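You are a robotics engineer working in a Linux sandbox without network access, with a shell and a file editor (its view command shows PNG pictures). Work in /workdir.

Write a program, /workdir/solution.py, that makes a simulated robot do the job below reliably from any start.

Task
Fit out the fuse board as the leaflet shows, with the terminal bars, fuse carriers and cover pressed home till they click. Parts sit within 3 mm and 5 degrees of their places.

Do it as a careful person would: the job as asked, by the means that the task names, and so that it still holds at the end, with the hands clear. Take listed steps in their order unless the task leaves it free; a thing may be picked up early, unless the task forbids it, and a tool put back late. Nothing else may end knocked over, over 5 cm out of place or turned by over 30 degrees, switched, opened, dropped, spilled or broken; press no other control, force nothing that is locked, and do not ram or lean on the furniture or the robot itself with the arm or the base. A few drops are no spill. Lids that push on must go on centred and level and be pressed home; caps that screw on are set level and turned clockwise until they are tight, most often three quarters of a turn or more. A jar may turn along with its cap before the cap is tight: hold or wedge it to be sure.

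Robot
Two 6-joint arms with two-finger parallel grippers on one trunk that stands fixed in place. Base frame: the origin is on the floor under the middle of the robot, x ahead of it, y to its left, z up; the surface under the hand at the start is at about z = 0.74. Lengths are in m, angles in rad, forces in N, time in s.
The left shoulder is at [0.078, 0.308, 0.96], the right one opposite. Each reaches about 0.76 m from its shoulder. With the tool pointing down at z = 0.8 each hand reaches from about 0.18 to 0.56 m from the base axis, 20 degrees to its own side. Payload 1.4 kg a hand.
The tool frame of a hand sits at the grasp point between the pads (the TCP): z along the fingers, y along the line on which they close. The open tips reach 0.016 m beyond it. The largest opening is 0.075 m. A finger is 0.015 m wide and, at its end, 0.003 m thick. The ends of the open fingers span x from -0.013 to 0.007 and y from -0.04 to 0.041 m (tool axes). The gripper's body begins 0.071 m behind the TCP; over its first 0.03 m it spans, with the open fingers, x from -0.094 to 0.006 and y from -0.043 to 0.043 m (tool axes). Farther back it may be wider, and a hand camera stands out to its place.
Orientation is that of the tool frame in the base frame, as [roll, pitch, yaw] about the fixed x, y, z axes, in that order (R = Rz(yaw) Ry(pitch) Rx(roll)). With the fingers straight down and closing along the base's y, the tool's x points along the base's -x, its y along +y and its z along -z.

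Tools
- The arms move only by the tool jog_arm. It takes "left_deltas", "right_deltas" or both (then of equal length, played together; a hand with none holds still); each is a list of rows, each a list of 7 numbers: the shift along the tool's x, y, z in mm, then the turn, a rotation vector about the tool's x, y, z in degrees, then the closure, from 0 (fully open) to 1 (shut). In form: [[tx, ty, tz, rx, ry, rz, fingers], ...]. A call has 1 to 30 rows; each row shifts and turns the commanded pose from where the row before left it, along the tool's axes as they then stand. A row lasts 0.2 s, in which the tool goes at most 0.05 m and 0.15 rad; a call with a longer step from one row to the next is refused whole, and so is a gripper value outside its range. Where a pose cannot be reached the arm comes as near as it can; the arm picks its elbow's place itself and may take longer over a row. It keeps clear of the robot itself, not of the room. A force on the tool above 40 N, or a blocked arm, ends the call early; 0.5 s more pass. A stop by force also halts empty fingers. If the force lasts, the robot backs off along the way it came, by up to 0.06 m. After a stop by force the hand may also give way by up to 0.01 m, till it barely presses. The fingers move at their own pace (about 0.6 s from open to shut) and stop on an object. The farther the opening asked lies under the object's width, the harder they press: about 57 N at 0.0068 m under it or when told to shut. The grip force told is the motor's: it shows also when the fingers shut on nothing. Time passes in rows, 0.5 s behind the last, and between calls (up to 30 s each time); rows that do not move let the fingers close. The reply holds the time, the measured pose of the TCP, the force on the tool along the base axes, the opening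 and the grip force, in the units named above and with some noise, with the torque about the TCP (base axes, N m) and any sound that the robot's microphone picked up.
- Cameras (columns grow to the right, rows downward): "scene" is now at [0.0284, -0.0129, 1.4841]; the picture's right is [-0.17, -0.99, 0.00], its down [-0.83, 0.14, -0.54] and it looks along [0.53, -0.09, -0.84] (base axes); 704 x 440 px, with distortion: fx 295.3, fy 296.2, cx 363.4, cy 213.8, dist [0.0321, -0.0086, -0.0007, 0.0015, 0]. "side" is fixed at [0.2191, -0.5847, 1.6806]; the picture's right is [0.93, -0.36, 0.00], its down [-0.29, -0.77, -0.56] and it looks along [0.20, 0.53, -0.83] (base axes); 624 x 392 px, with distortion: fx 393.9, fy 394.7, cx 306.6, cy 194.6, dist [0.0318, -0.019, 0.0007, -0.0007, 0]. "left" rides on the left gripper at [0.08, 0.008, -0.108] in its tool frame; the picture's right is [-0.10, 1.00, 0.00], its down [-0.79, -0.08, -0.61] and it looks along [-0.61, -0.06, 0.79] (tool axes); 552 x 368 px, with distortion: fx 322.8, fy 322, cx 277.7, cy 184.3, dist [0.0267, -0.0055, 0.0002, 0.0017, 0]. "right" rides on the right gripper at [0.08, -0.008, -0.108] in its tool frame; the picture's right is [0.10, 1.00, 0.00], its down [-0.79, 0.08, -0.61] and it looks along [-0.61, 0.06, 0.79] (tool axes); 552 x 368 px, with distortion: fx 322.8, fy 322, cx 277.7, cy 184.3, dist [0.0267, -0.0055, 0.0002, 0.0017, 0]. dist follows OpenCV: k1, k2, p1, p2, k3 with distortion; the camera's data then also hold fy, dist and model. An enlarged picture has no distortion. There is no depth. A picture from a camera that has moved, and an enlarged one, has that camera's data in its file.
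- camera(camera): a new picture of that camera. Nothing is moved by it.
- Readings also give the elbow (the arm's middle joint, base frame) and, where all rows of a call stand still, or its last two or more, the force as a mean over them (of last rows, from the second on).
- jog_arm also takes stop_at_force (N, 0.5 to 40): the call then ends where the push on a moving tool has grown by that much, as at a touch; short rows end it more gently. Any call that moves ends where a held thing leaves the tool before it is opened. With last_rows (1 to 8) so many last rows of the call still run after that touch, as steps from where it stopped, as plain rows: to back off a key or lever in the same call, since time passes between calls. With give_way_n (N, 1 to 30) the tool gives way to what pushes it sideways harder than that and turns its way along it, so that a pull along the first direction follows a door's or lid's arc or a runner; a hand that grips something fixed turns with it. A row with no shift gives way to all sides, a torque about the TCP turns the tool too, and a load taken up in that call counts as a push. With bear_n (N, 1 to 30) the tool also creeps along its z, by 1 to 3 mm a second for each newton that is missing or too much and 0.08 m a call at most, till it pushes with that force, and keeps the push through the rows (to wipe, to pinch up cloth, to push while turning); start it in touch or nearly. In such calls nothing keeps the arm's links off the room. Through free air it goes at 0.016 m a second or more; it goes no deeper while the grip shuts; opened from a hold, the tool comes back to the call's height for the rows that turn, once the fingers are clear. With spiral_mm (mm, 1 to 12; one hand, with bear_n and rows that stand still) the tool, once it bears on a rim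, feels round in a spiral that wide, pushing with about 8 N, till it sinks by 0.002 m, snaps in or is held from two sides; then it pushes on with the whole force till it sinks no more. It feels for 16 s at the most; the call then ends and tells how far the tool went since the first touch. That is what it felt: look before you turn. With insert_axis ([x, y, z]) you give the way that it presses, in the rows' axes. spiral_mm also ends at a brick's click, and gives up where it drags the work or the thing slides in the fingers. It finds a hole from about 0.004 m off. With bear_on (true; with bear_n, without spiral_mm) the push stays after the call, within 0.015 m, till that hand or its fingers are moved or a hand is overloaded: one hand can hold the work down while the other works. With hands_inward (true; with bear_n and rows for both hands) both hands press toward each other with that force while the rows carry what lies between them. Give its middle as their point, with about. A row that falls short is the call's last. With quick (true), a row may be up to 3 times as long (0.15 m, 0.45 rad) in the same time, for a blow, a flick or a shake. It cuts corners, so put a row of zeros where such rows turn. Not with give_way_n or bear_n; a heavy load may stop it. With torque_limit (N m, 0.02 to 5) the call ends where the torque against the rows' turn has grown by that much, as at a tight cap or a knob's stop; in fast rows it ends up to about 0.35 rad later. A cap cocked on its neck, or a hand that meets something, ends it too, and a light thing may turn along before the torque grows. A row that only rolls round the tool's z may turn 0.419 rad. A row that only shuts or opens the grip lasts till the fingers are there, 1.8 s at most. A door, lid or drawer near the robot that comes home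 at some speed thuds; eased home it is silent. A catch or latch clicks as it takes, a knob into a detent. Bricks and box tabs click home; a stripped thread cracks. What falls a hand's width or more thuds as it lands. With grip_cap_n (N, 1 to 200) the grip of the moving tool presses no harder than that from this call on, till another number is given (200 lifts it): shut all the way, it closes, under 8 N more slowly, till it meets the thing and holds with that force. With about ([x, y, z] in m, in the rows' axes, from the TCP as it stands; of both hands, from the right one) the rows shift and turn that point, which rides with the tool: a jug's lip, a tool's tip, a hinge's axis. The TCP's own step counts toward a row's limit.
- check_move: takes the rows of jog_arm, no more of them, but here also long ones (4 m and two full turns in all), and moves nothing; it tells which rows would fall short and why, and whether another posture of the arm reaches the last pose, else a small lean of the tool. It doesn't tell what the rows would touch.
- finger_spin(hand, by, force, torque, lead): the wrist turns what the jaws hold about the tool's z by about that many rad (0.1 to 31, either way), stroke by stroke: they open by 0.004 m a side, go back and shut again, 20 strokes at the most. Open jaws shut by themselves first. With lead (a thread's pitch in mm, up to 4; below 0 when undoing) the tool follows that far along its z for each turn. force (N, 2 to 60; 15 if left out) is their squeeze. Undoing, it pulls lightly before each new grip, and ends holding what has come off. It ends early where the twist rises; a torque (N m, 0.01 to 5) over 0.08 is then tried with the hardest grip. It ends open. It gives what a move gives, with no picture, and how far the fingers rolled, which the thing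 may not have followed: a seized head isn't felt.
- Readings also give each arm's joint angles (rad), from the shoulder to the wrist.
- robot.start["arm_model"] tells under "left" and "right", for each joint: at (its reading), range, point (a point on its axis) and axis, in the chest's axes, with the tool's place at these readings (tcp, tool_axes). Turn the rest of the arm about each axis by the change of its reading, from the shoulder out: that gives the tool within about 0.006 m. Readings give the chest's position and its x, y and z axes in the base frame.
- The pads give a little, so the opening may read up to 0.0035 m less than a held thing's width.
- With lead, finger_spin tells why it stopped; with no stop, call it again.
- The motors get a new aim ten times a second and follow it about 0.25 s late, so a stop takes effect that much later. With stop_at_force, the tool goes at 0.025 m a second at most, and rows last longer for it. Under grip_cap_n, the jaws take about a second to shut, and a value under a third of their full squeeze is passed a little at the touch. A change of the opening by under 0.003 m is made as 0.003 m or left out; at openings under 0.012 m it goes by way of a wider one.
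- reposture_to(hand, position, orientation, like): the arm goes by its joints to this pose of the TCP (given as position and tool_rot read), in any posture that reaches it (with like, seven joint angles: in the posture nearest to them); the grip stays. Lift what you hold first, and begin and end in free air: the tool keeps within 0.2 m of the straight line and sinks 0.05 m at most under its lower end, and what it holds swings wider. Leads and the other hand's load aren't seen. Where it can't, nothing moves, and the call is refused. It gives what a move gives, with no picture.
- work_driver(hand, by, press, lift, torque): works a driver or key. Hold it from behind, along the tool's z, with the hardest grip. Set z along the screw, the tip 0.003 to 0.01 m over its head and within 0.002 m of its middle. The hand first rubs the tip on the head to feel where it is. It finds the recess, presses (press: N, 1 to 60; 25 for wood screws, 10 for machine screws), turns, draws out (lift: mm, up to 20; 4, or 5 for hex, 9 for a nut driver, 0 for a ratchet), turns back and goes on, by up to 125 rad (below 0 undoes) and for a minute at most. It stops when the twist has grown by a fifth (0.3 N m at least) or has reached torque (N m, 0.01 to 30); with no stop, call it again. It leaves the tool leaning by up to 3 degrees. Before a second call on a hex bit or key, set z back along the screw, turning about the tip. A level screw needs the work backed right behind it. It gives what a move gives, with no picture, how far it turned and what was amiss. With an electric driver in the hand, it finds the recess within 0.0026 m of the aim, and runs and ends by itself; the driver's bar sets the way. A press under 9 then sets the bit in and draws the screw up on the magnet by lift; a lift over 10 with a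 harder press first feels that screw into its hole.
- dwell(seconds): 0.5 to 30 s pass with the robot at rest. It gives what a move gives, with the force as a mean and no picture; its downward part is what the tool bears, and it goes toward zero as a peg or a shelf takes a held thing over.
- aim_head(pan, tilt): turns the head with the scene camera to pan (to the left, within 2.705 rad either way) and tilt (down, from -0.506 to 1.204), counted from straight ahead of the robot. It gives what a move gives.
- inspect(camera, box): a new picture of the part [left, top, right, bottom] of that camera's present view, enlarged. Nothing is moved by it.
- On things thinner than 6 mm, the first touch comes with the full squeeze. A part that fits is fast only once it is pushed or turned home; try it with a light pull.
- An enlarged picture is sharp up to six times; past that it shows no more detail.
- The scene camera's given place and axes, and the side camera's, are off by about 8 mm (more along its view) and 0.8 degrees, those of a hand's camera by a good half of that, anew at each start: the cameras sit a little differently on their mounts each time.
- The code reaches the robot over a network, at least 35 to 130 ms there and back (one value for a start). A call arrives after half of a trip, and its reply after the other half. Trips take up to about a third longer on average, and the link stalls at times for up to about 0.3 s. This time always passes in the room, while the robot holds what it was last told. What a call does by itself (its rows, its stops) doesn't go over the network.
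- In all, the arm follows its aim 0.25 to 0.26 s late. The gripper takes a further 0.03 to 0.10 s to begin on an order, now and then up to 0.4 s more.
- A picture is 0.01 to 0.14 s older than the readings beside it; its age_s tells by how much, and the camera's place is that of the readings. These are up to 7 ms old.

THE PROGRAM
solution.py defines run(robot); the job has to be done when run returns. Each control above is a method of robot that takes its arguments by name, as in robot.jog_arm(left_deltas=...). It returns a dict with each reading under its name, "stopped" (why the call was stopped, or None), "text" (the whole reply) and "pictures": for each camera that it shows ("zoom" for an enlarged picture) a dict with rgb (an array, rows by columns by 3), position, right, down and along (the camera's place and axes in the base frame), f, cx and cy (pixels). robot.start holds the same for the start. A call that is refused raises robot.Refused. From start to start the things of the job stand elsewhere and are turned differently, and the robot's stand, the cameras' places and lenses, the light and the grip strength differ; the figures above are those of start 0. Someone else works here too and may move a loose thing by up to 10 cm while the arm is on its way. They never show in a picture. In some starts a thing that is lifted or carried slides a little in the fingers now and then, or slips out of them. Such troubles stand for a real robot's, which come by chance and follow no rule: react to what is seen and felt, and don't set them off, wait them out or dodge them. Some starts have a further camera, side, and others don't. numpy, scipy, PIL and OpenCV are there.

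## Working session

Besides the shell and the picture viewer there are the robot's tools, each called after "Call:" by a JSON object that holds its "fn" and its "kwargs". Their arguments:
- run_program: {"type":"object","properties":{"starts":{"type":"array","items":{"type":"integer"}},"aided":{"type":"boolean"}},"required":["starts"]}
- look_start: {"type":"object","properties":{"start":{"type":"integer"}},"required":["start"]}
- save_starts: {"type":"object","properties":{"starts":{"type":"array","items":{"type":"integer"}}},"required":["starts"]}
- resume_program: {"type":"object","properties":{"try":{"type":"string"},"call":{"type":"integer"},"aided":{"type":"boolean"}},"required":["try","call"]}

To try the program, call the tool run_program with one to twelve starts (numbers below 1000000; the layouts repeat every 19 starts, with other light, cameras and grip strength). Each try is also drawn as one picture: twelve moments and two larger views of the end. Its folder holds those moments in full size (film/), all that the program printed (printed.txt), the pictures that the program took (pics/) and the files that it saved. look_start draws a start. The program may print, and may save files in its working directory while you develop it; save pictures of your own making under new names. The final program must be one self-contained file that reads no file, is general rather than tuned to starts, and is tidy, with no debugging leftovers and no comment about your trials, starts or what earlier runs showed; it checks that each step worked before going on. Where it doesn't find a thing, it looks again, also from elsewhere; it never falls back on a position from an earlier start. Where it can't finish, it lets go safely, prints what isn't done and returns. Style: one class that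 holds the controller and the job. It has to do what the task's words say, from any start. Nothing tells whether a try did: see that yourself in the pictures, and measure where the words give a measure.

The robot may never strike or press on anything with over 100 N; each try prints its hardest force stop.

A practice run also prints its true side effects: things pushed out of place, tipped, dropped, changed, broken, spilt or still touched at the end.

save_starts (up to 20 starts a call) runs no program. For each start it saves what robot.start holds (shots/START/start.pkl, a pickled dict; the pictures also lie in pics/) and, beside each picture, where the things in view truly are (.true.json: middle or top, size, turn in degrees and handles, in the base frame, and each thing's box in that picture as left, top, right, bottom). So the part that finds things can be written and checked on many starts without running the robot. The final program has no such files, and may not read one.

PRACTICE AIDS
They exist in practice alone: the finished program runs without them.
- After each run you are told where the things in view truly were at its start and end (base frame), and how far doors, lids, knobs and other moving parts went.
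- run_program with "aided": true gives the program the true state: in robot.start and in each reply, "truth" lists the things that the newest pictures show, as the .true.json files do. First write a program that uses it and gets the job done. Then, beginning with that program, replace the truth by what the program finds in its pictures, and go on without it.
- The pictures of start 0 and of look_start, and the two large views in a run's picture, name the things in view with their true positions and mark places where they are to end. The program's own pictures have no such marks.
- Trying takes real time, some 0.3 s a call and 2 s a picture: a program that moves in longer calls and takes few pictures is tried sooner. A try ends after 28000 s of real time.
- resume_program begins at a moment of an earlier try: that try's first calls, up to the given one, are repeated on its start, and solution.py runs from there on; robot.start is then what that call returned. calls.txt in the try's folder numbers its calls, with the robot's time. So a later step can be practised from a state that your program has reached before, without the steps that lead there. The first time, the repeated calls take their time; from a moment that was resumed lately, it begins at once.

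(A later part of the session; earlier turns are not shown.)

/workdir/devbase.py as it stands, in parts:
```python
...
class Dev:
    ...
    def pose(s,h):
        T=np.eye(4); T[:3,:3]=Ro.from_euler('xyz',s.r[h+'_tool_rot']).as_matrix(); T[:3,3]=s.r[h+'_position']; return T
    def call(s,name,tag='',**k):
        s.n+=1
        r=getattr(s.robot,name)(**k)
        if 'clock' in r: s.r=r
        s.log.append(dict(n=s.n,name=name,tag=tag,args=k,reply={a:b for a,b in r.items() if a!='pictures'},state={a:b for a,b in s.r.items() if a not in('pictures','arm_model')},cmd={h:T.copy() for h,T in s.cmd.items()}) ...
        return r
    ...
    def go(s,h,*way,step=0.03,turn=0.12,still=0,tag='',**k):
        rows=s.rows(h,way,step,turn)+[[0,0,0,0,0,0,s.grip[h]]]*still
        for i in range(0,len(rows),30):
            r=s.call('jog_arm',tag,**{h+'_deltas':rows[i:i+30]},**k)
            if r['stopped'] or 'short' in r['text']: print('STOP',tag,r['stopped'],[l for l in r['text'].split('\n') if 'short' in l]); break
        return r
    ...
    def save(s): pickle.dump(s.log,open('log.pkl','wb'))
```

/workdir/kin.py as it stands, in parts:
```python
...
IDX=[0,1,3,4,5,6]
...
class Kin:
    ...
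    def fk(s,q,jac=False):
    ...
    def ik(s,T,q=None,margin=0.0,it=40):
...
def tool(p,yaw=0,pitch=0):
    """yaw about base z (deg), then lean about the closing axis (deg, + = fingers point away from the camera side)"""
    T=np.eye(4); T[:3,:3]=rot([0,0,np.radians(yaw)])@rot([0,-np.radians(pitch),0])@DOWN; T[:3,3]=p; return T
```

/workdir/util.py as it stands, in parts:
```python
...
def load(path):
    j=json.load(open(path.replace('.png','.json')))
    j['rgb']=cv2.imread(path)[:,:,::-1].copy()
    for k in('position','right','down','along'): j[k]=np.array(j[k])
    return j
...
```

View /workdir/tmp/a.png

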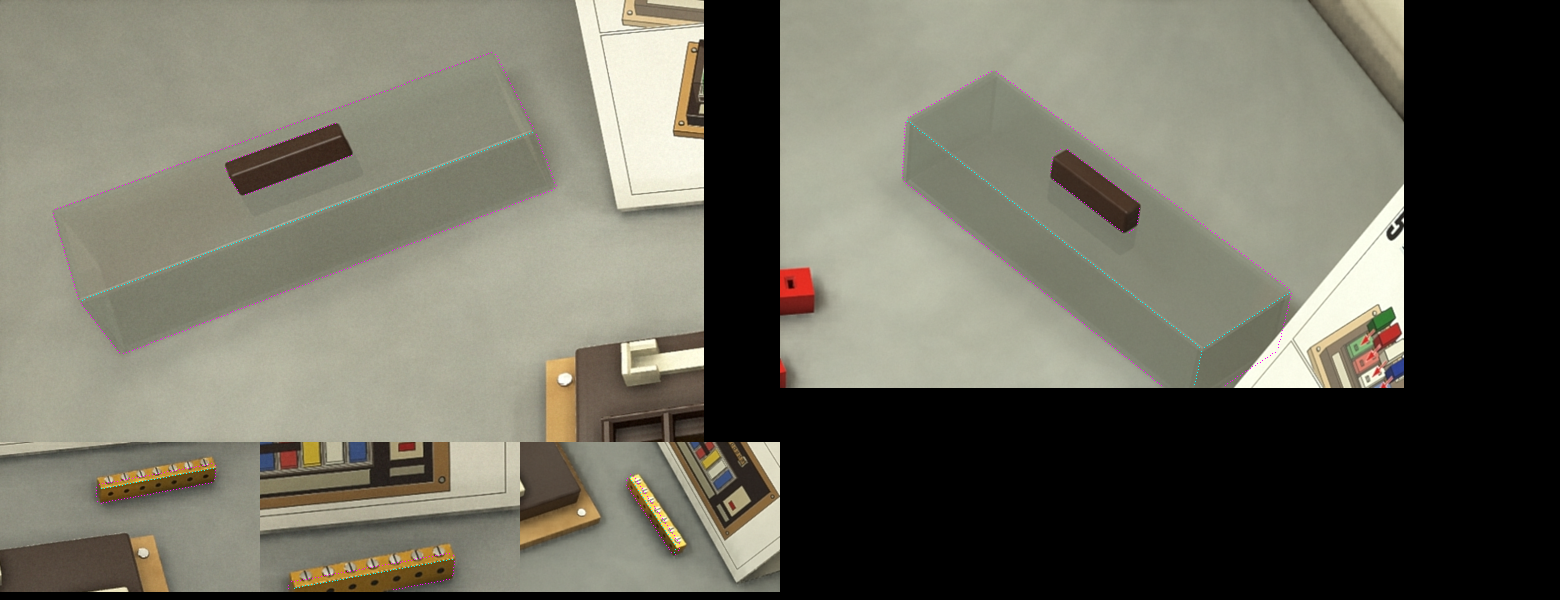

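```bash
cd /workdir
ls runs/008_start3; cat > tmp/fr.py <<'E'
import sys; sys.path.insert(0,'/workdir')
from kin import *
np.set_printoptions(precision=2,suppress=True,linewidth=200,formatter={'float':lambda x:f'{x:6.2f}'})
st=pickle.load(open('shots/3/start.pkl','rb')); K=Kin(st,'left')
L=pickle.load(open('runs/008_start3/log.pkl','rb'))
print(st['arm_model']['left'])
qp=None
for e in L[:18]+L[-15:]:
    q=np.array(e['state']['left_joint angles'])[IDX]; qc,_=K.ik(e['cmd']['left'],q)
    r=e['state']; T=np.eye(4); T[:3,:3]=Ro.from_euler('xyz',r['left_tool_rot']).as_matrix(); T[:3,3]=r['left_position']; q2,_=K.ik(T,q)
    if qp is not None: print(len(e['args']['left_deltas']),'moved',np.degrees(q2-qp),'lag',np.degrees(qc-q2), np.round(r['left_ft_force']))
    qp=q2
print(L[3]['reply']['text']); print({k:v for k,v in L[3]['reply'].items() if k!='text'})
E
python3 tmp/fr.py
```

```text
calls.txt
film
film.png
log.pkl
pics
printed.txt
solution.py
{'at': [-0.40998, 0.09634, 0.0, 1.72683, 1.30987, 1.58319, -0.40335], 'range': [[-2.58309, 3.01942], [-1.53589, 2.05949], [0.0, 0.0], [0.03491, 3.05433], [-1.53589, 1.53589], [0.03491, 3.10669], [-2.05949, 2.05949]], 'point': [[0.06, 0.3, -0.0409], [0.0784, 0.3079, 0.0], [0.0784, 0.3079, 0.0], [0.1017, 0.3181, 0.2628], [0.333, 0.4186, 0.2597], [0.3698, 0.4346, 0.186], [0.3336, 0.4194, 0.1504]], 'axis': [[0.0, 0.0, -1.0], [-0.3985, 0.9172, 0.0], [0.0, 0.0, 0.0], [-0.3985, 0.9172, 0.0], [-0.3985, 0.9172, 0.0], [0.9171, 0.3985, 0.0084], [-0.0028, -0.0147, 0.9999]], 'slides': [False, False, False, False, False, False, False], 'tcp': [0.29, 0.421, 0.0193], 'tool_axes': [[-1.0, -0.0066, -0.0029], [-0.0067, 0.9999, 0.0147], [0.0028, 0.0147, -0.9999]]}
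1 moved [ -0.80   4.98 -13.72   7.55   0.01  -0.67] lag [ -0.28   0.85  -0.72   0.43  -0.27  -0.16] [ -6.00   4.00  -1.00]
4 moved [  0.07  -4.81  16.73 -10.45  -0.10  -0.04] lag [  0.03  -0.48  -0.55   0.19  -0.03   0.25] [  2.00  -1.00  -1.00]
2 moved [  2.41   1.77 -11.70   9.43   0.74   2.29] lag [  0.13   0.83  -1.41   0.79   0.15   0.35] [-10.00   8.00  -1.00]
4 moved [ -1.92  -1.80  10.21  -8.08  -0.45  -1.67] lag [ -0.10  -0.79   0.31  -0.12  -0.19  -0.03] [  3.00  -2.00  -0.00]
2 moved [  0.18   5.91 -18.24  11.11   0.09   0.16] lag [ -0.00   0.47   0.13   0.08  -0.18   0.07] [ -4.00   3.00  -0.00]
4 moved [  0.01  -4.11  15.23  -9.72  -0.02  -0.05] lag [ -0.11  -0.18  -0.67   0.11  -0.20   0.03] [  2.00  -2.00  -1.00]
2 moved [  3.00  -2.58  -1.07   4.21   0.77   2.70] lag [  0.15  -0.31  -0.89   0.62   0.22   0.44] [ -7.00   6.00  -2.00]
4 moved [ -1.79   1.48   0.62  -3.45  -0.28  -1.41] lag [ -0.16   0.70  -0.18  -0.22  -0.27  -0.16] [  0.00  -1.00   1.00]
2 moved [ -4.11   2.54  -9.88   6.60  -1.44  -4.04] lag [ -0.34   0.87  -1.23   0.52  -0.42  -0.19] [ -2.00   0.00  -1.00]
17 moved [  3.23  -1.10   7.62  -5.72   0.75   3.00] lag [  0.06   0.11   0.16  -0.18   0.19   0.26] [  2.00  -1.00   1.00]
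2 moved [ -1.60  -8.32  10.88  -2.72  -0.29  -1.38] lag [ -0.19  -0.53   0.34   0.06  -0.21  -0.11] [  6.00  -4.00   0.00]
17 moved [  1.03   7.56  -8.22   0.84   0.21   0.87] lag [  0.15   0.15  -0.22   0.03   0.09   0.32] [ -2.00   1.00  -0.00]
2 moved [ -0.10   1.49 -10.28   8.68  -0.07  -0.01] lag [ -0.04   0.53  -0.63   0.11   0.05   0.04] [ -7.00   5.00  -1.00]
16 moved [  1.34  -1.15   8.32  -6.62   0.37   1.12] lag [ -0.00  -0.19   0.11  -0.17   0.19   0.23] [  6.00  -4.00  -0.00]
2 moved [  1.66   4.11 -13.83   9.44   0.55   1.54] lag [  0.17   1.16  -1.38   0.66   0.30   0.45] [ -6.00   6.00  -1.00]
17 moved [ -1.91  -1.37  10.04  -8.11  -0.31  -1.61] lag [ -0.09  -0.66   0.20  -0.15  -0.18  -0.03] [  3.00  -2.00   0.00]
2 moved [ -2.19 -10.41  12.13  -2.74  -0.71  -2.10] lag [ -0.18  -0.32  -0.05   0.31  -0.31  -0.09] [  7.00  -4.00   1.00]
2 moved [ 13.52  13.11 -14.86  -3.20  10.64  10.41] lag [ -0.07   7.30 -15.91   8.59   0.16  -0.14] [  4.00  -5.00   0.00]
2 moved [  0.05   0.16  -0.23   0.21  -0.01   0.00] lag [ -0.11   7.15 -15.69   8.38   0.17  -0.14] [ -1.00   1.00  -0.00]
2 moved [  0.01   0.02  -0.04   0.02   0.00   0.01] lag [ -0.12   7.12 -15.65   8.36   0.16  -0.15] [ -1.00   1.00   0.00]
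1 moved [ -0.27   6.91 -15.74   9.37  -0.01  -0.21] lag [ -0.50  14.56 -31.44  15.03  -0.17  -0.81] [ -6.00   6.00  -1.00]
2 moved [ -0.12  -5.86  17.93 -11.87  -0.05  -0.07] lag [ -0.32   5.81 -15.01   8.08  -0.04  -0.43] [  5.00  -6.00  -1.00]
2 moved [  0.01   0.02   1.06  -0.12   0.02  -0.01] lag [ -0.33   5.78 -16.06   8.20  -0.06  -0.42] [ -4.00   3.00  -3.00]
2 moved [ -0.00   0.04  -1.30   0.34   0.03   0.04] lag [ -0.33   5.74 -14.76   7.85  -0.09  -0.46] [  1.00  -1.00  -0.00]
2 moved [  0.00   0.04  -0.09   0.05   0.00   0.00] lag [ -0.33   5.71 -14.67   7.80  -0.09  -0.46] [  0.00  -1.00  -1.00]
2 moved [  0.02   0.02  -0.05   0.05   0.01   0.02] lag [ -0.35   5.69 -14.62   7.75  -0.10  -0.48] [  0.00   0.00  -1.00]
2 moved [ -0.67  -3.08  -1.06   3.43  -0.19  -0.58] lag [ -0.40   6.21 -15.42   8.49  -0.24  -0.59] [ -3.00   4.00  -2.00]
1 moved [  0.78  -1.73   7.60  -5.90   0.15   0.73] lag [ -0.06   4.84 -11.55   6.42   0.12  -0.24] [  5.00  -5.00   1.00]
2 moved [  0.03   0.04   0.02  -0.01   0.05  -0.05] lag [ -0.09   4.81 -11.56   6.43   0.07  -0.19] [  3.00  -2.00   0.00]
2 moved [  0.01  -0.02   0.03  -0.01   0.00   0.01] lag [ -0.10   4.82 -11.60   6.44   0.06  -0.20] [  2.00  -2.00  -0.00]
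2 moved [  0.00   0.00   0.00   0.00   0.00   0.00] lag [ -0.10   4.82 -11.60   6.44   0.06  -0.20] [  3.00  -2.00  -0.00]
2 moved [  0.01  -0.02   0.03  -0.01   0.00   0.01] lag [ -0.11   4.84 -11.63   6.45   0.06  -0.20] [  3.00  -2.00   1.00]
clock: 7.1
left_position: [0.5099, 0.0248, 0.8737]
left_tool_rot: [-3.14, 0.438, 3.138]
left_ft_force: [-9.9, 8.1, -1.3]
left_wrist_torque: [-0.06, -0.04, -0.06]
left_opening: 0.0751
left_grip_force: 0.1
left_joint angles: [0.579, 0.874, 0.0, 1.007, 0.885, 1.801, 0.532]
left_elbow: [0.2462, 0.1779, 1.1289]
right_position: [0.2272, -0.4994, 0.9789]
right_tool_rot: [-3.131, -0.005, 3.14]
right_ft_force: [0.2, 0.1, -0.6]
right_wrist_torque: [0.0, 0.01, 0.01]
right_opening: 0.0751
right_grip_force: 0.0
right_joint angles: [-0.75, 0.066, 0.0, 1.763, 1.311, 1.581, -0.75]
right_elbow: [0.087, -0.3259, 1.2229]
left joints allow a turn about the tool's z of: [2.618, -1.396]
chest position: [0.0, -0.0, 0.9599]
chest axes: [[1.0, 0.0, 0.0], [0.0, 1.0, 0.0], [0.0, 0.0, 1.0]]
head pan, tilt: [-0.031, 1.021]
{'stopped': None, 'clock': 7.1, 'left_position': [0.5099, 0.0248, 0.8737], 'left_tool_rot': [-3.14, 0.438, 3.138], 'left_ft_force': [-9.9, 8.1, -1.3], 'left_wrist_torque': [-0.06, -0.04, -0.06], 'left_opening': 0.0751, 'left_grip_force': 0.1, 'left_joint angles': [0.579, 0.874, 0.0, 1.007, 0.885, 1.801, 0.532], 'left_elbow': [0.2462, 0.1779, 1.1289], 'right_position': [0.2272, -0.4994, 0.9789], 'right_tool_rot': [-3.131, -0.005, 3.14], 'right_ft_force': [0.2, 0.1, -0.6], 'right_wrist_torque': [0.0, 0.01, 0.01], 'right_opening': 0.0751, 'right_grip_force': 0.0, 'right_joint angles': [-0.75, 0.066, 0.0, 1.763, 1.311, 1.581, -0.75], 'right_elbow': [0.087, -0.3259, 1.2229], "left joints allow a turn about the tool's z of": [2.618, -1.396], 'chest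 position': [0.0, -0.0, 0.9599], 'chest axes': [[1.0, 0.0, 0.0], [0.0, 1.0, 0.0], [0.0, 0.0, 1.0]], 'head pan, tilt': [-0.031, 1.021]}
```

```bash
cd /workdir; head -22 runs/008_start3/printed.txt; cat > exp.py <<'E'
def run(robot):
    d=Dev(robot); np.set_printoptions(precision=1,suppress=True,linewidth=200,formatter={'float':lambda x:f'{x:6.2f}'})
    h='left'; K=d.kin[h]
    def lag():
        q=np.array(d.r[h+'_joint angles'])[IDX]; q,_=K.ik(d.pose(h),q); qc,_=K.ik(d.cmd[h],q); return np.degrees(qc-q)
    def err():
        W=d.pose(h);C=d.cmd[h]; return (W[:3,3]-C[:3,3])*1000
    def sh(T,v): T=T.copy(); T[:3,3]+=np.array(v)/1000; return T
    def show(t): print(f'{t:8s}',d.r['clock'],err(),lag(),d.r[h+'_ft_force'],d.r['stopped'] or '')
    base=tool([.36,.0,.80],0,20); d.grip[h]=1.
    d.go(h,tool([.36,.2,.9],0,20),base); show('go')
    for i in range(3): d.go(h,still=1); show('still')
    d.call('dwell',seconds=2); show('dwell')
    for i in range(3): d.go(h,sh(base,[0,0,.01*(i+1)])); show('tiny')
    for i in range(6): d.go(h,sh(base,[0,0,-2*(i+1)])); show('down2')
    for i in range(6): d.go(h,sh(base,[2*(i+1),0,-12])); show('fwd2')
    T=sh(base,[0,10,0]); r=d.call('reposture_to',hand=h,position=list(T[:3,3]),orientation=list(Ro.from_matrix(T[:3,:3]).as_euler('xyz'))); d.cmd[h]=T; show('repost'); print(r['text'][-300:])
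    d.go(h,still=2); show('still')
    d.go(h,sh(T,[0,0,.1]),T); show('tiny')
    for i in range(10): d.go(h,sh(T,[0,0,-12*(i+1)]),still=2); show('press'); print('    z',d.r[h+'_position'])
    d.go(h,T); show('up')
    d.go(h,sh(T,[0,0,-35])); show('near')
    ax=list(d.cmd[h][:3,:3].T@[0,0,-1.])
    try:
        r=d.call('jog_arm',left_deltas=[[0,0,0,0,0,0,1.]]*15,bear_n=20,insert_axis=ax); show('bear'); print(r['text'])
    except robot.Refused as e:
        print('refused',e); r=d.call('jog_arm',left_deltas=[[0,0,0,0,0,0,1.]]*15,bear_n=20); show('bear'); print(r['text'])
    d.go(h,still=3); show('still')
    d.go(h,T); show('up'); d.go(h,sh(T,[0,0,.1]),T); show('tiny')
    d.save()
E
cat kin.py devbase.py exp.py > solution.py
```

```text
plain [ -2.4   2.1  -6.8   0.6   0.7  -0.2] [2.3, -1.4, -1.0]
plain [ -0.6  -0.1  -5.3   0.4   0.4   0.0] [2.9, -2.4, -0.1]
plain [ -3.0   1.3  -4.9   0.6   0.5  -0.1] [2.3, -1.7, -1.0]
plain [ -0.8  -0.5   5.0  -0.0  -0.4   0.1] [0.4, -1.1, 0.7]
tiny [  0.2   0.1   1.6  -0.1   0.0  -0.2] [1.6, -0.6, 0.6]
tiny [  0.0   1.6   0.2   0.1   0.1  -0.2] [-2.0, 1.1, -0.4]
tiny [ -0.7  -0.0  -1.3   0.1   0.3  -0.3] [6.2, -4.0, -0.1]
tiny [ -0.9   0.2  -4.9   0.4   0.4   0.0] [3.3, -2.1, 0.5]
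slow [  1.3   1.0   5.0  -0.0  -0.3  -0.1] [-0.6, 1.0, 0.7]
slow [  1.1   0.4   3.9  -0.2  -0.2  -0.2] [0.5, 1.2, 1.4]
slow [ -0.6  -0.2  -1.3   0.2   0.2  -0.0] [1.3, -1.0, 0.9]
slow [  0.7   0.8   1.8  -0.0   0.0  -0.1] [2.3, -1.2, 0.8]
dither [  0.6  -0.4  -0.5   0.1   0.1   0.0] [-1.0, 0.1, -0.1]
dither [  0.4   0.3   1.7  -0.0  -0.1   0.1] [-0.6, 0.9, -0.7]
dither [ -0.2   0.7  -0.9   0.1   0.1   0.1] [1.5, 0.4, -0.8]
dither [  0.4   0.3   1.4   0.1  -0.1   0.0] [-2.8, 1.4, -0.2]
dither2 [  1.1   0.2  -1.9   0.2  -0.1  -0.0] [0.1, 0.2, -0.1]
dither2 [  0.7  -0.6  -0.2  -0.2  -0.1   0.0] [1.3, -0.7, 0.4]
dither2 [  0.1   1.7  -2.8   0.2   0.3  -0.1] [-7.7, 6.4, -1.5]
dither2 [  0.1   0.8  -1.2   0.2   0.1  -0.0] [4.8, -3.3, -0.6]
plain [  1.8   2.3   1.7  -0.0  -0.0   0.1] [-1.6, 1.6, -0.1]
STOP  None ["left hand out of reach, approached as far as the arm can: row 1 (row 1: the arm can't take that pose from this posture; short by 0.011 m and 0.0 rad)"]
```

Call:
{"fn": "run_program", "kwargs": {"starts": [0]}}

```text
start 0: the program ran to its end; ended at 43 s after 39 calls; force stops 1, the hardest at 44 N; side effects: none; picture: runs/009_start0/film.png
truly, at the start (base frame, m): green fuse shield middle [0.379, 0.273, 0.747], turned -100.0 degrees; red fuse shield middle [0.566, 0.333, 0.747], turned -104.0 degrees; white fuse shield middle [0.483, 0.4, 0.747], turned -65.0 degrees; blue fuse shield middle [0.379, 0.107, 0.747], turned -64.0 degrees; red fuse shield middle [0.527, 0.279, 0.747], turned -93.0 degrees; yellow fuse shield middle [0.382, 0.206, 0.747], turned -78.0 degrees; white fuse shield middle [0.483, 0.35, 0.747], turned -84.0 degrees; blue fuse shield middle [0.524, 0.22, 0.747], turned -96.0 degrees; green fuse carrier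 middle [0.429, -0.437, 0.767], turned -77.0 degrees; red fuse carrier middle [0.394, -0.285, 0.767], turned -77.0 degrees; white fuse carrier middle [0.484, -0.318, 0.767], turned -77.0 degrees; blue fuse carrier middle [0.418, -0.387, 0.767], turned -77.0 degrees; red fuse carrier middle [0.507, -0.419, 0.767], turned -77.0 degrees; yellow fuse carrier middle [0.472, -0.267, 0.767], turned -77.0 degrees; white fuse carrier middle [0.406, -0.336, 0.767], turned -77.0 degrees; blue fuse carrier middle [0.496, -0.369, 0.767], turned -77.0 degrees
truly, at the end (base frame, m): green fuse shield middle [0.379, 0.273, 0.747], turned -100.0 degrees; red fuse shield middle [0.566, 0.333, 0.747], turned -104.0 degrees; white fuse shield middle [0.483, 0.4, 0.747], turned -65.0 degrees; blue fuse shield middle [0.379, 0.107, 0.747], turned -64.0 degrees; red fuse shield middle [0.527, 0.279, 0.747], turned -93.0 degrees; yellow fuse shield middle [0.382, 0.206, 0.747], turned -78.0 degrees; white fuse shield middle [0.483, 0.35, 0.747], turned -84.0 degrees; blue fuse shield middle [0.524, 0.22, 0.747], turned -96.0 degrees; green fuse carrier middle [0.429, -0.437, 0.767], turned -77.0 degrees; red fuse carrier middle [0.394, -0.285, 0.767], turned -77.0 degrees; white fuse carrier middle [0.484, -0.318, 0.767], turned -77.0 degrees; blue fuse carrier middle [0.418, -0.387, 0.767], turned -77.0 degrees; red fuse carrier middle [0.507, -0.419, 0.767], turned -77.0 degrees; yellow fuse carrier middle [0.472, -0.267, 0.767], turned -77.0 degrees; white fuse carrier middle [0.406, -0.336, 0.767], turned -77.0 degrees; blue fuse carrier middle [0.496, -0.369, 0.767], turned -77.0 degrees
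.7579]
press    30.0 [  0.30  -1.70  29.20] [ -0.11   4.24   0.54  -4.35   0.12   0.25] [-3.5, 4.6, 15.7] 
    z [0.3603, 0.0083, 0.7572]
press    31.1 [  0.20  -1.60  40.60] [ -0.11   5.97   0.63  -6.21   0.16   0.56] [-5.7, 5.3, 22.6] 
    z [0.3602, 0.0084, 0.7566]
press    32.3 [  0.20  -1.60  51.80] [ -0.15   7.75   0.54  -7.88   0.10   0.80] [-10.0, 8.2, 29.1] 
    z [0.3602, 0.0084, 0.7558]
press    33.5 [ -1.00  -0.50  59.30] [ -0.20   8.50   1.50 -10.86   0.10   1.21] [-11.3, 9.9, 35.9] 
    z [0.359, 0.0095, 0.7513]
STOP  stopped in row 2 (left hand): the force on the tool passed its limit at 44 N (the readings are from after the stop); the commanded pose is now the measured one []
press    34.3 [ -1.80  -0.50  78.60] [ -0.41  11.14   2.15 -14.77  -0.14   1.73] [1.0, -0.6, 1.4] stopped in row 2 (left hand): the force on the tool passed its limit at 44 N (the readings are from after the stop); the commanded pose is now the measured one
    z [0.3582, 0.0095, 0.7586]
up       35.6 [  1.50  -2.40  65.80] [ -0.21   3.94  10.20 -15.79   0.00   1.67] [2.2, -1.7, -1.1] 
near     36.6 [  2.20  -3.30  74.80] [ -0.23   6.84   8.07 -15.63  -0.02   1.59] [2.5, -3.7, 1.0] 
bear     40.1 [  1.50  -1.10  -5.60] [ -0.08  -1.74   1.73  -0.78  -0.00   1.66] [-0.7, -0.6, 1.1] 
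clock: 40.1
left_position: [0.3615, 0.0089, 0.7594]
left_tool_rot: [3.121, 0.339, 3.106]
left_ft_force: [-0.7, -0.6, 1.1]
left_mean force: [-0.34, -0.02, 2.5]
left_wrist_torque: [0.05, 0.05, 0.01]
left_opening: 0.0
left_grip_force: 0.0
left_joint angles: [0.798, 0.724, 0.0, 1.747, 0.435, 1.819, 0.737]
left_elbow: [0.196, 0.16, 1.158]
right_position: [0.2324, -0.4922, 1.0074]
right_tool_rot: [-3.123, 0.005, 3.14]
right_ft_force: [0.2, 0.0, 0.1]
right_mean force: [0.03, -0.08, 0.01]
right_wrist_torque: [-0.03, -0.02, -0.01]
right_opening: 0.0751
right_grip_force: 0.1
right_joint angles: [-0.719, 0.056, 0.0, 1.66, 1.41, 1.581, -0.717]
right_elbow: [0.0862, -0.323, 1.2239]
left joints allow a turn about the tool's z of: [2.967, -1.222]
chest position: [0.0, 0.0002, 0.9601]
chest axes: [[1.0, 0.0, 0.0], [0.0, 1.0, 0.0], [0.0, 0.0, 1.0]]
head pan, tilt: [-0.171, 0.998]
stops so far: 1, the hardest at 44 N
still    41.3 [  1.40  -1.20  -5.70] [ -0.10  -1.75   1.73  -0.77  -0.01   1.64] [-0.5, 0.5, 1.1] 
up       42.3 [  0.70  -0.50 -13.50] [ -0.12  -2.72   1.25   0.32  -0.05   1.59] [-0.6, 0.3, -1.7] 
tiny     43.2 [  0.80  -0.60 -12.70] [ -0.14  -2.57   1.18   0.36  -0.09   1.60] [1.4, 0.0, -0.7]
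```

```bash
cd /workdir; head -46 runs/009_start0/printed.txt | grep -v "^    z"
```

```text
go       4.0 [  0.00   3.30   0.60] [  0.41   0.83  -1.33   1.01   0.36   0.60] [-3.9, 4.7, 1.4] 
still    4.7 [ -0.10   3.40   0.20] [  0.41   0.81  -1.40   1.11   0.36   0.60] [-2.2, 1.9, 0.0] 
still    5.5 [ -0.10   3.40   0.20] [  0.41   0.81  -1.40   1.11   0.36   0.60] [-1.2, 2.0, 0.9] 
still    6.3 [ -0.10   3.30   0.20] [  0.40   0.80  -1.38   1.09   0.35   0.59] [-0.8, 2.4, 0.2] 
dwell    8.8 [ -0.10   3.30   0.20] [  0.40   0.80  -1.37   1.09   0.35   0.59] [-1.1, 2.5, 0.6] 
tiny     9.6 [ -0.10   3.20   0.19] [  0.39   0.78  -1.35   1.08   0.35   0.58] [-1.7, 1.9, 0.8] 
tiny     10.3 [ -0.10   3.20   0.18] [  0.39   0.78  -1.35   1.08   0.35   0.58] [-0.3, 1.8, 1.0] 
tiny     11.1 [  0.00   3.20   0.17] [  0.40   0.77  -1.33   1.08   0.35   0.59] [-1.3, 1.1, 1.1] 
down2    11.9 [ -0.60   2.70  -0.30] [  0.30   0.49  -0.94   0.63   0.35   0.52] [-1.6, 3.3, 1.3] 
down2    12.6 [ -0.20   2.40  -0.10] [  0.28   0.36  -0.65   0.39   0.27   0.48] [-1.2, 1.4, -0.1] 
down2    13.4 [ -0.40   1.80   0.50] [  0.23   0.43  -0.62   0.36   0.34   0.45] [-0.4, 1.4, 1.1] 
down2    14.2 [ -0.30   1.30   0.60] [  0.19   0.36  -0.47   0.27   0.33   0.41] [-1.7, 2.4, 1.0] 
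down2    14.9 [  0.00   1.20   1.40] [  0.21   0.40  -0.33   0.10   0.33   0.43] [-1.3, 1.5, 0.8] 
down2    15.7 [  0.20   0.80   1.50] [  0.19   0.33  -0.19   0.02   0.33   0.42] [-0.3, 0.8, 1.3] 
fwd2     16.4 [ -1.00   1.10   0.40] [  0.11   0.28  -0.36   0.06   0.30   0.29] [-1.0, 1.3, -0.1] 
fwd2     17.2 [ -0.80   0.10   0.40] [  0.02   0.21  -0.26   0.11   0.23   0.00] [-1.7, 3.1, 0.4] 
fwd2     18.0 [ -0.80  -1.40   1.10] [ -0.14   0.29  -0.26   0.28   0.15  -0.08] [-1.5, 2.1, 1.0] 
fwd2     18.7 [ -1.20  -2.10   1.10] [ -0.26   0.27  -0.23   0.28   0.08  -0.19] [-2.3, 1.5, 0.6] 
fwd2     19.5 [ -1.70  -2.30   0.20] [ -0.33   0.20  -0.35   0.45   0.07  -0.26] [-2.9, 2.3, 0.3] 
fwd2     20.2 [ -1.20  -2.10   0.70] [ -0.29   0.29  -0.38   0.51   0.01  -0.15] [-2.8, 1.5, 0.6] 
repost   21.1 [  0.30  -1.90  -2.20] [ -0.13  -0.49   0.26   0.29   0.06  -0.02] [3.3, -3.0, -0.5] 
03, -0.04, 0.02]
right_opening: 0.0751
right_grip_force: 0.1
right_joint angles: [-0.719, 0.056, 0.0, 1.66, 1.41, 1.581, -0.717]
right_elbow: [0.0862, -0.323, 1.2239]
chest position: [0.0, 0.0002, 0.9601]
chest axes: [[1.0, 0.0, 0.0], [0.0, 1.0, 0.0], [0.0, 0.0, 1.0]]
head pan, tilt: [-0.171, 0.998]
still    22.0 [  0.30  -1.80  -2.40] [ -0.08  -0.56   0.33   0.21   0.15   0.00] [2.0, -2.7, -1.3] 
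tiny     23.0 [ -0.80  -0.40  -1.80] [ -0.09  -0.22  -0.08   0.20   0.07  -0.02] [1.2, -1.7, -0.1] 
press    24.1 [  0.40  -1.90   4.30] [ -0.13   0.65  -0.06   0.01   0.04  -0.00] [-0.6, -1.0, 1.3] 
press    25.3 [ -1.00  -0.80   3.80] [ -0.10   0.69  -0.20  -0.22   0.19   0.05] [0.3, -1.4, 1.5] 
press    26.5 [ -0.30  -1.30   3.90] [ -0.12   0.62  -0.06  -0.24   0.08  -0.05] [-0.2, -0.3, 1.1] 
press    27.6 [  0.10  -2.10   6.70] [ -0.16   0.88   0.27  -0.83   0.07  -0.09] [-1.3, -0.6, 4.1] 
press    28.8 [  0.10  -2.10  17.90] [ -0.15   2.49   0.52  -2.67   0.10   0.02] [-2.0, 2.4, 9.2] 
press    30.0 [  0.30  -1.70  29.20] [ -0.11   4.24   0.54  -4.35   0.12   0.25] [-3.5, 4.6, 15.7] 
press    31.1 [  0.20  -1.60  40.60] [ -0.11   5.97   0.63  -6.21   0.16   0.56] [-5.7, 5.3, 22.6] 
press    32.3 [  0.20  -1.60  51.80] [ -0.15   7.75   0.54  -7.88   0.10   0.80] [-10.0, 8.2, 29.1] 
```

```bash
cd /workdir
cat > exp.py <<'E'
def run(robot):
    d=Dev(robot); rng=np.random.default_rng(1); np.set_printoptions(precision=1,suppress=True,linewidth=200,formatter={'float':lambda x:f'{x:5.1f}'})
    h='left'; K=d.kin[h]; d.grip[h]=1.
    def qnow(): return K.ik(d.pose(h),np.array(d.r[h+'_joint angles'])[IDX])[0]
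    def err(T): return (d.pose(h)[:3,3]-T[:3,3])*1000
    def sh(T,v): T=T.copy(); T[:3,3]+=np.array(v)/1000; return T
    A=np.radians([.5,.6,1,1,1,1])
    def dither(q,n=12,amp=1.,q0=None):
        d.go(h,*[K.fk((q if q0 is None else q+(q0-q)*max(0,1-(k+1)/(n*.6)))+A*amp*(1-k/n)*(-1)**k) for k in range(n)],K.fk(q))
    f=lambda o:' | '.join(' '.join(f'{x:4.1f}' for x in e) for e in o)
    for base in (tool([.51,.04,.85],0,28),):
      d.go(h,base)
      for name in('fb','fb0','redither','small','desc','amp'):
        for i in range(4):
            T=sh(base,rng.uniform(-10,10,3)); d.go(h,sh(T,np.r_[rng.uniform(-25,25,2),25])); q,_=K.ik(T,qnow()); c=q.copy(); o=[]
            if name in('fb','fb0'):
                if name=='fb': d.go(h,T); dither(q)
                else: d.go(h,T)
                o.append(err(T))
                for k in range(5): c=c+.8*(q-qnow()); d.go(h,K.fk(c)); o.append(err(T))
            if name in('redither','small'):
                d.go(h,T); dither(q); o.append(err(T))
                for k in range(3): c=c+.7*(q-qnow()); dither(c,*((12,1.) if name=='redither' else (6,.6))); o.append(err(T))
            if name=='desc':
                d.go(h,T); dither(q); o.append(err(T))
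                for k in range(4):
                    T2=sh(T,[0,0,-3*(k+1)]); q2,_=K.ik(T2,q); d.go(h,T2); o.append(err(T2))
                dither(q2,8,.7); o.append(err(T2))
            if name=='amp':
                d.go(h,T); dither(q); o.append(err(T))
                for k in range(4): d.go(h,K.fk(q+A*(-1)**k*(1,1,.5,.5)[k])); o.append(err(T))
            print(f'{name:8s}',f(o))
    d.save()
E
cat kin.py devbase.py exp.py > solution.py
```

```text
(no output)
```

Call:
{"fn": "run_program", "kwargs": {"starts": [0]}}

```text
start 0: the program ran to its end; ended at 239 s after 169 calls; force stops 0; side effects: none; picture: runs/010_start0/film.png
truly, at the start (base frame, m): green fuse shield middle [0.379, 0.273, 0.747], turned -100.0 degrees; red fuse shield middle [0.566, 0.333, 0.747], turned -104.0 degrees; white fuse shield middle [0.483, 0.4, 0.747], turned -65.0 degrees; blue fuse shield middle [0.379, 0.107, 0.747], turned -64.0 degrees; red fuse shield middle [0.527, 0.279, 0.747], turned -93.0 degrees; yellow fuse shield middle [0.382, 0.206, 0.747], turned -78.0 degrees; white fuse shield middle [0.483, 0.35, 0.747], turned -84.0 degrees; blue fuse shield middle [0.524, 0.22, 0.747], turned -96.0 degrees; green fuse carrier middle [0.429, -0.437, 0.767], turned -77.0 degrees; red fuse carrier middle [0.394, -0.285, 0.767], turned -77.0 degrees; white fuse carrier middle [0.484, -0.318, 0.767], turned -77.0 degrees; blue fuse carrier middle [0.418, -0.387, 0.767], turned -77.0 degrees; red fuse carrier middle [0.507, -0.419, 0.767], turned -77.0 degrees; yellow fuse carrier middle [0.472, -0.267, 0.767], turned -77.0 degrees; white fuse carrier middle [0.406, -0.336, 0.767], turned -77.0 degrees; blue fuse carrier middle [0.496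, -0.369, 0.767], turned -77.0 degrees
truly, at the end (base frame, m): green fuse shield middle [0.379, 0.273, 0.747], turned -100.0 degrees; red fuse shield middle [0.566, 0.333, 0.747], turned -104.0 degrees; white fuse shield middle [0.483, 0.4, 0.747], turned -65.0 degrees; blue fuse shield middle [0.379, 0.107, 0.747], turned -64.0 degrees; red fuse shield middle [0.527, 0.279, 0.747], turned -93.0 degrees; yellow fuse shield middle [0.382, 0.206, 0.747], turned -78.0 degrees; white fuse shield middle [0.483, 0.35, 0.747], turned -84.0 degrees; blue fuse shield middle [0.524, 0.22, 0.747], turned -96.0 degrees; green fuse carrier middle [0.429, -0.437, 0.767], turned -77.0 degrees; red fuse carrier middle [0.394, -0.285, 0.767], turned -77.0 degrees; white fuse carrier middle [0.484, -0.318, 0.767], turned -77.0 degrees; blue fuse carrier middle [0.418, -0.387, 0.767], turned -77.0 degrees; red fuse carrier middle [0.507, -0.419, 0.767], turned -77.0 degrees; yellow fuse carrier middle [0.472, -0.267, 0.767], turned -77.0 degrees; white fuse carrier middle [0.406, -0.336, 0.767], turned -77.0 degrees; blue fuse carrier middle [0.496, -0.369, 0.767], turned -77.0 degrees
fb       -1.1 -1.4 -1.3 | -0.4 -0.4 -1.1 | -0.1  0.5 -1.5 |  0.3  0.5 -1.2 | -0.0  0.2 -0.4 | -0.4  0.3  0.0
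fb       -1.5  1.0 -2.8 | -0.9  0.3 -1.6 |  2.8 -0.7  2.1 |  0.1 -0.4 -0.4 |  0.1 -0.4 -0.3 | -1.0 -0.6 -0.5
fb       -1.1  1.0 -4.6 | -2.0 -0.3 -2.7 | -0.4 -1.1  0.8 |  0.4  0.1  1.1 |  1.2 -0.1  3.8 |  0.7 -0.3  1.7
fb       -0.9  0.3 -3.0 | -0.4  0.4 -1.7 | -0.5 -0.7 -1.2 | -0.1 -0.1 -0.6 |  0.6 -0.5  0.3 |  0.6  0.2  0.7
fb0       1.0  1.5 -3.3 | -0.8  0.4 -3.1 | -0.3  0.5 -0.6 | -0.7  0.8 -0.1 | -0.4  0.3  0.3 | -0.4  0.3  0.6
fb0      -0.3  3.6  0.3 |  0.0 -0.9  0.4 |  0.1 -0.8  0.3 |  0.1 -1.0  0.5 | -0.6  0.4 -0.6 |  0.3 -0.1  0.1
fb0      -0.4  2.1 -5.5 | -0.1 -1.0  1.6 | -0.4 -0.2  0.4 | -0.3 -0.1  0.4 | -0.3 -0.1  0.5 | -0.0  0.7  0.4
fb0      -1.1  0.6 -6.5 | -1.0  0.3 -2.7 |  0.9 -0.2  0.7 |  1.2 -0.5  1.7 | -0.3  0.8  1.0 | -0.6  0.4  1.1
redither -1.6  1.4 -4.4 |  0.8  0.8  0.7 |  0.5 -1.0  2.5 |  0.8  0.2  0.6
redither -2.2  2.0 -1.7 |  1.5 -1.4  1.0 | -0.2  0.6 -2.3 |  0.8  0.1  2.1
redither  0.8  1.4 -3.2 | -1.2  0.2 -1.7 |  1.1 -1.0  1.3 | -0.4  0.5  2.7
redither -1.4  1.1 -3.6 |  0.9 -0.4  1.5 |  0.4  0.5 -2.7 |  0.2  0.2  0.7
small    -0.8  1.6 -3.2 | -0.3 -0.4 -0.7 |  1.4 -0.5  2.7 |  0.1  0.7 -0.6
small     0.9 -0.8 -0.4 | -0.2  1.6 -2.5 |  0.2  0.9 -0.2 | -0.3  0.4  0.6
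small     0.2  1.2 -4.1 |  0.1  1.1 -1.6 |  0.2  0.2 -0.1 |  0.5 -0.9  2.0
small     0.7  0.6 -2.8 | -0.7  1.2 -1.6 |  1.2  0.0  0.7 |  0.3 -0.6  0.2
desc      0.8  0.1 -0.8 |  1.5 -0.8  1.5 |  2.0 -0.2  2.4 |  2.6 -0.3  2.8 |  1.8  0.8  1.7 |  1.5  0.1 -0.1
desc      0.8 -0.5 -1.2 |  0.8  0.9 -0.6 |  0.5 -0.2  1.5 |  0.1 -0.1  2.2 |  1.0 -0.2  3.6 |  0.2  1.2 -1.1
desc      1.3  1.9 -1.3 |  1.7  1.0  0.9 |  2.1  1.1  1.4 |  1.9  1.0  3.2 |  1.8  0.2  2.0 |  1.4  1.0 -1.7
desc     -0.2 -0.6 -1.1 |  0.4 -0.4  1.0 |  1.5  0.4  2.5 |  0.9 -0.1  2.4 |  0.3 -0.0  1.9 |  1.3  0.3 -0.7
amp       1.2  1.3  0.7 | -6.6  5.2 -8.4 |  9.0 -1.0  5.3 |  0.2  1.9 -2.2 |  3.5  0.5 -0.3
amp       1.2  0.5  0.3 | -5.7  2.2 -6.5 |  5.8 -0.7  2.1 | -0.2  1.6 -0.4 |  1.8 -1.6  1.4
amp       0.4 -0.8 -2.4 | -5.2  2.8 -8.6 |  6.0 -3.8  3.8 | -2.4  1.7 -3.6 |  2.2  0.1 -0.8
amp       1.5  1.1 -1.6 | -6.0  4.7 -7.8 |  8.9 -3.0  5.7 | -0.3  2.9 -1.9 |  3.7  0.4  1.7
```

```bash
cd /workdir
cat > tmp/fr.py <<'E'
import sys; sys.path.insert(0,'/workdir')
from kin import *
np.set_printoptions(precision=2,suppress=True,linewidth=200,formatter={'float':lambda x:f'{x:6.2f}'})
st=pickle.load(open('shots/0/start.pkl','rb')); K=Kin(st,'left')
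X=[];Y=[]
for run,sl in(('009_start0',slice(0,33)),('010_start0',slice(0,None))):
  for e in pickle.load(open(f'runs/{run}/log.pkl','rb'))[sl]:
    r=e['state']
    if r['stopped']: break
    q=np.array(r['left_joint angles'])[IDX]; qc,_=K.ik(e['cmd']['left'],q)
    T=np.eye(4); T[:3,:3]=Ro.from_euler('xyz',r['left_tool_rot']).as_matrix(); T[:3,3]=r['left_position']; q2,_=K.ik(T,q)
    _,J,_=K.fk(q2,True); tau=-J.T@np.r_[r['left_ft_force'],r['left_wrist_torque']]
    X.append(qc-q2);Y.append(tau)
    if r['left_ft_force'][2]>4: print(np.degrees(qc-q2),tau,tau/(qc-q2))
X=np.array(X);Y=np.array(Y); print((X*Y).sum(0)/(X*X).sum(0),[round(np.corrcoef(X[:,i],Y[:,i])[0,1],2) for i in range(6)])
for s in (0,3,5,11,18):
    st=pickle.load(open(f'shots/{s}/start.pkl','rb')); print(s,st['chest position'],st['chest axes'],st['head pan, tilt'],st['left_position'],st['right_position'])
print(st.keys())
E
python3 tmp/fr.py
```

```text
[ -0.16   0.88   0.27  -0.83   0.07  -0.09] [ -0.52   1.55   0.74   0.02   0.21  -0.08] [190.63 100.87 159.82  -1.13 169.92  46.86]
[ -0.15   2.49   0.52  -2.67   0.10   0.02] [  0.18   3.00   0.79  -0.52  -0.10   0.06] [-65.73  68.97  86.70  11.08 -58.01 142.32]
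[ -0.11   4.24   0.54  -4.35   0.12   0.25] [  0.41   4.97   1.11  -1.04  -0.27   0.17] [-221.92  67.20 117.51  13.65 -134.45  38.60]
[ -0.11   5.97   0.63  -6.21   0.16   0.56] [ -0.00   7.24   1.78  -1.38  -0.17   0.19] [  1.13  69.50 161.48  12.75 -62.58  19.91]
[ -0.15   7.75   0.54  -7.88   0.10   0.80] [ -0.38   8.81   1.20  -2.40  -0.07   0.30] [140.18  65.11 127.33  17.42 -40.20  21.62]
[ -0.20   8.50   1.50 -10.86   0.10   1.21] [ -0.18  11.05   1.75  -2.82  -0.17   0.31] [ 53.73  74.49  66.85  14.89 -102.95  14.84]
[ 19.12  51.81  41.75   7.94  -2.09   8.93] [np.float64(0.16), np.float64(0.73), np.float64(0.34), np.float64(0.14), np.float64(-0.09), np.float64(0.31)]
0 [0.0, 0.0002, 0.9601] [[1.0, -0.0002, 0.0], [0.0002, 1.0, 0.0], [0.0, 0.0, 1.0]] [-0.171, 0.998] [0.2867, 0.4276, 0.979] [0.2323, -0.4922, 1.0073]
3 [0.0, -0.0, 0.9599] [[1.0, -0.0002, 0.0], [0.0002, 1.0, 0.0], [0.0, 0.0, 1.0]] [-0.031, 1.021] [0.29, 0.421, 0.9793] [0.2271, -0.4994, 0.979]
5 [0.0002, -0.0001, 0.9602] [[1.0, -0.0002, 0.0], [0.0002, 1.0, 0.0], [0.0, 0.0, 1.0]] [0.03, 1.019] [0.2858, 0.4258, 0.9751] [0.2343, -0.4987, 0.9791]
11 [0.0001, 0.0001, 0.9599] [[1.0, -0.0002, 0.0], [0.0002, 1.0, 0.0], [0.0, 0.0, 1.0]] [-0.044, 1.038] [0.2876, 0.4235, 0.9788] [0.3135, -0.2384, 0.9797]
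18 [-0.0, 0.0, 0.9601] [[1.0, -0.0002, 0.0], [0.0002, 1.0, 0.0], [0.0, 0.0, 1.0]] [-0.047, 0.904] [0.284, 0.4351, 0.9785] [0.2375, -0.4899, 1.0271]
dict_keys(['stopped', 'text', 'clock', 'left_position', 'left_tool_rot', 'left_ft_force', 'left_wrist_torque', 'left_opening', 'left_grip_force', 'left_joint angles', 'left_elbow', 'right_position', 'right_tool_rot', 'right_ft_force', 'right_wrist_torque', 'right_opening', 'right_grip_force', 'right_joint angles', 'right_elbow', 'chest position', 'chest axes', 'head pan, tilt', 'pictures', 'arm_model'])
```

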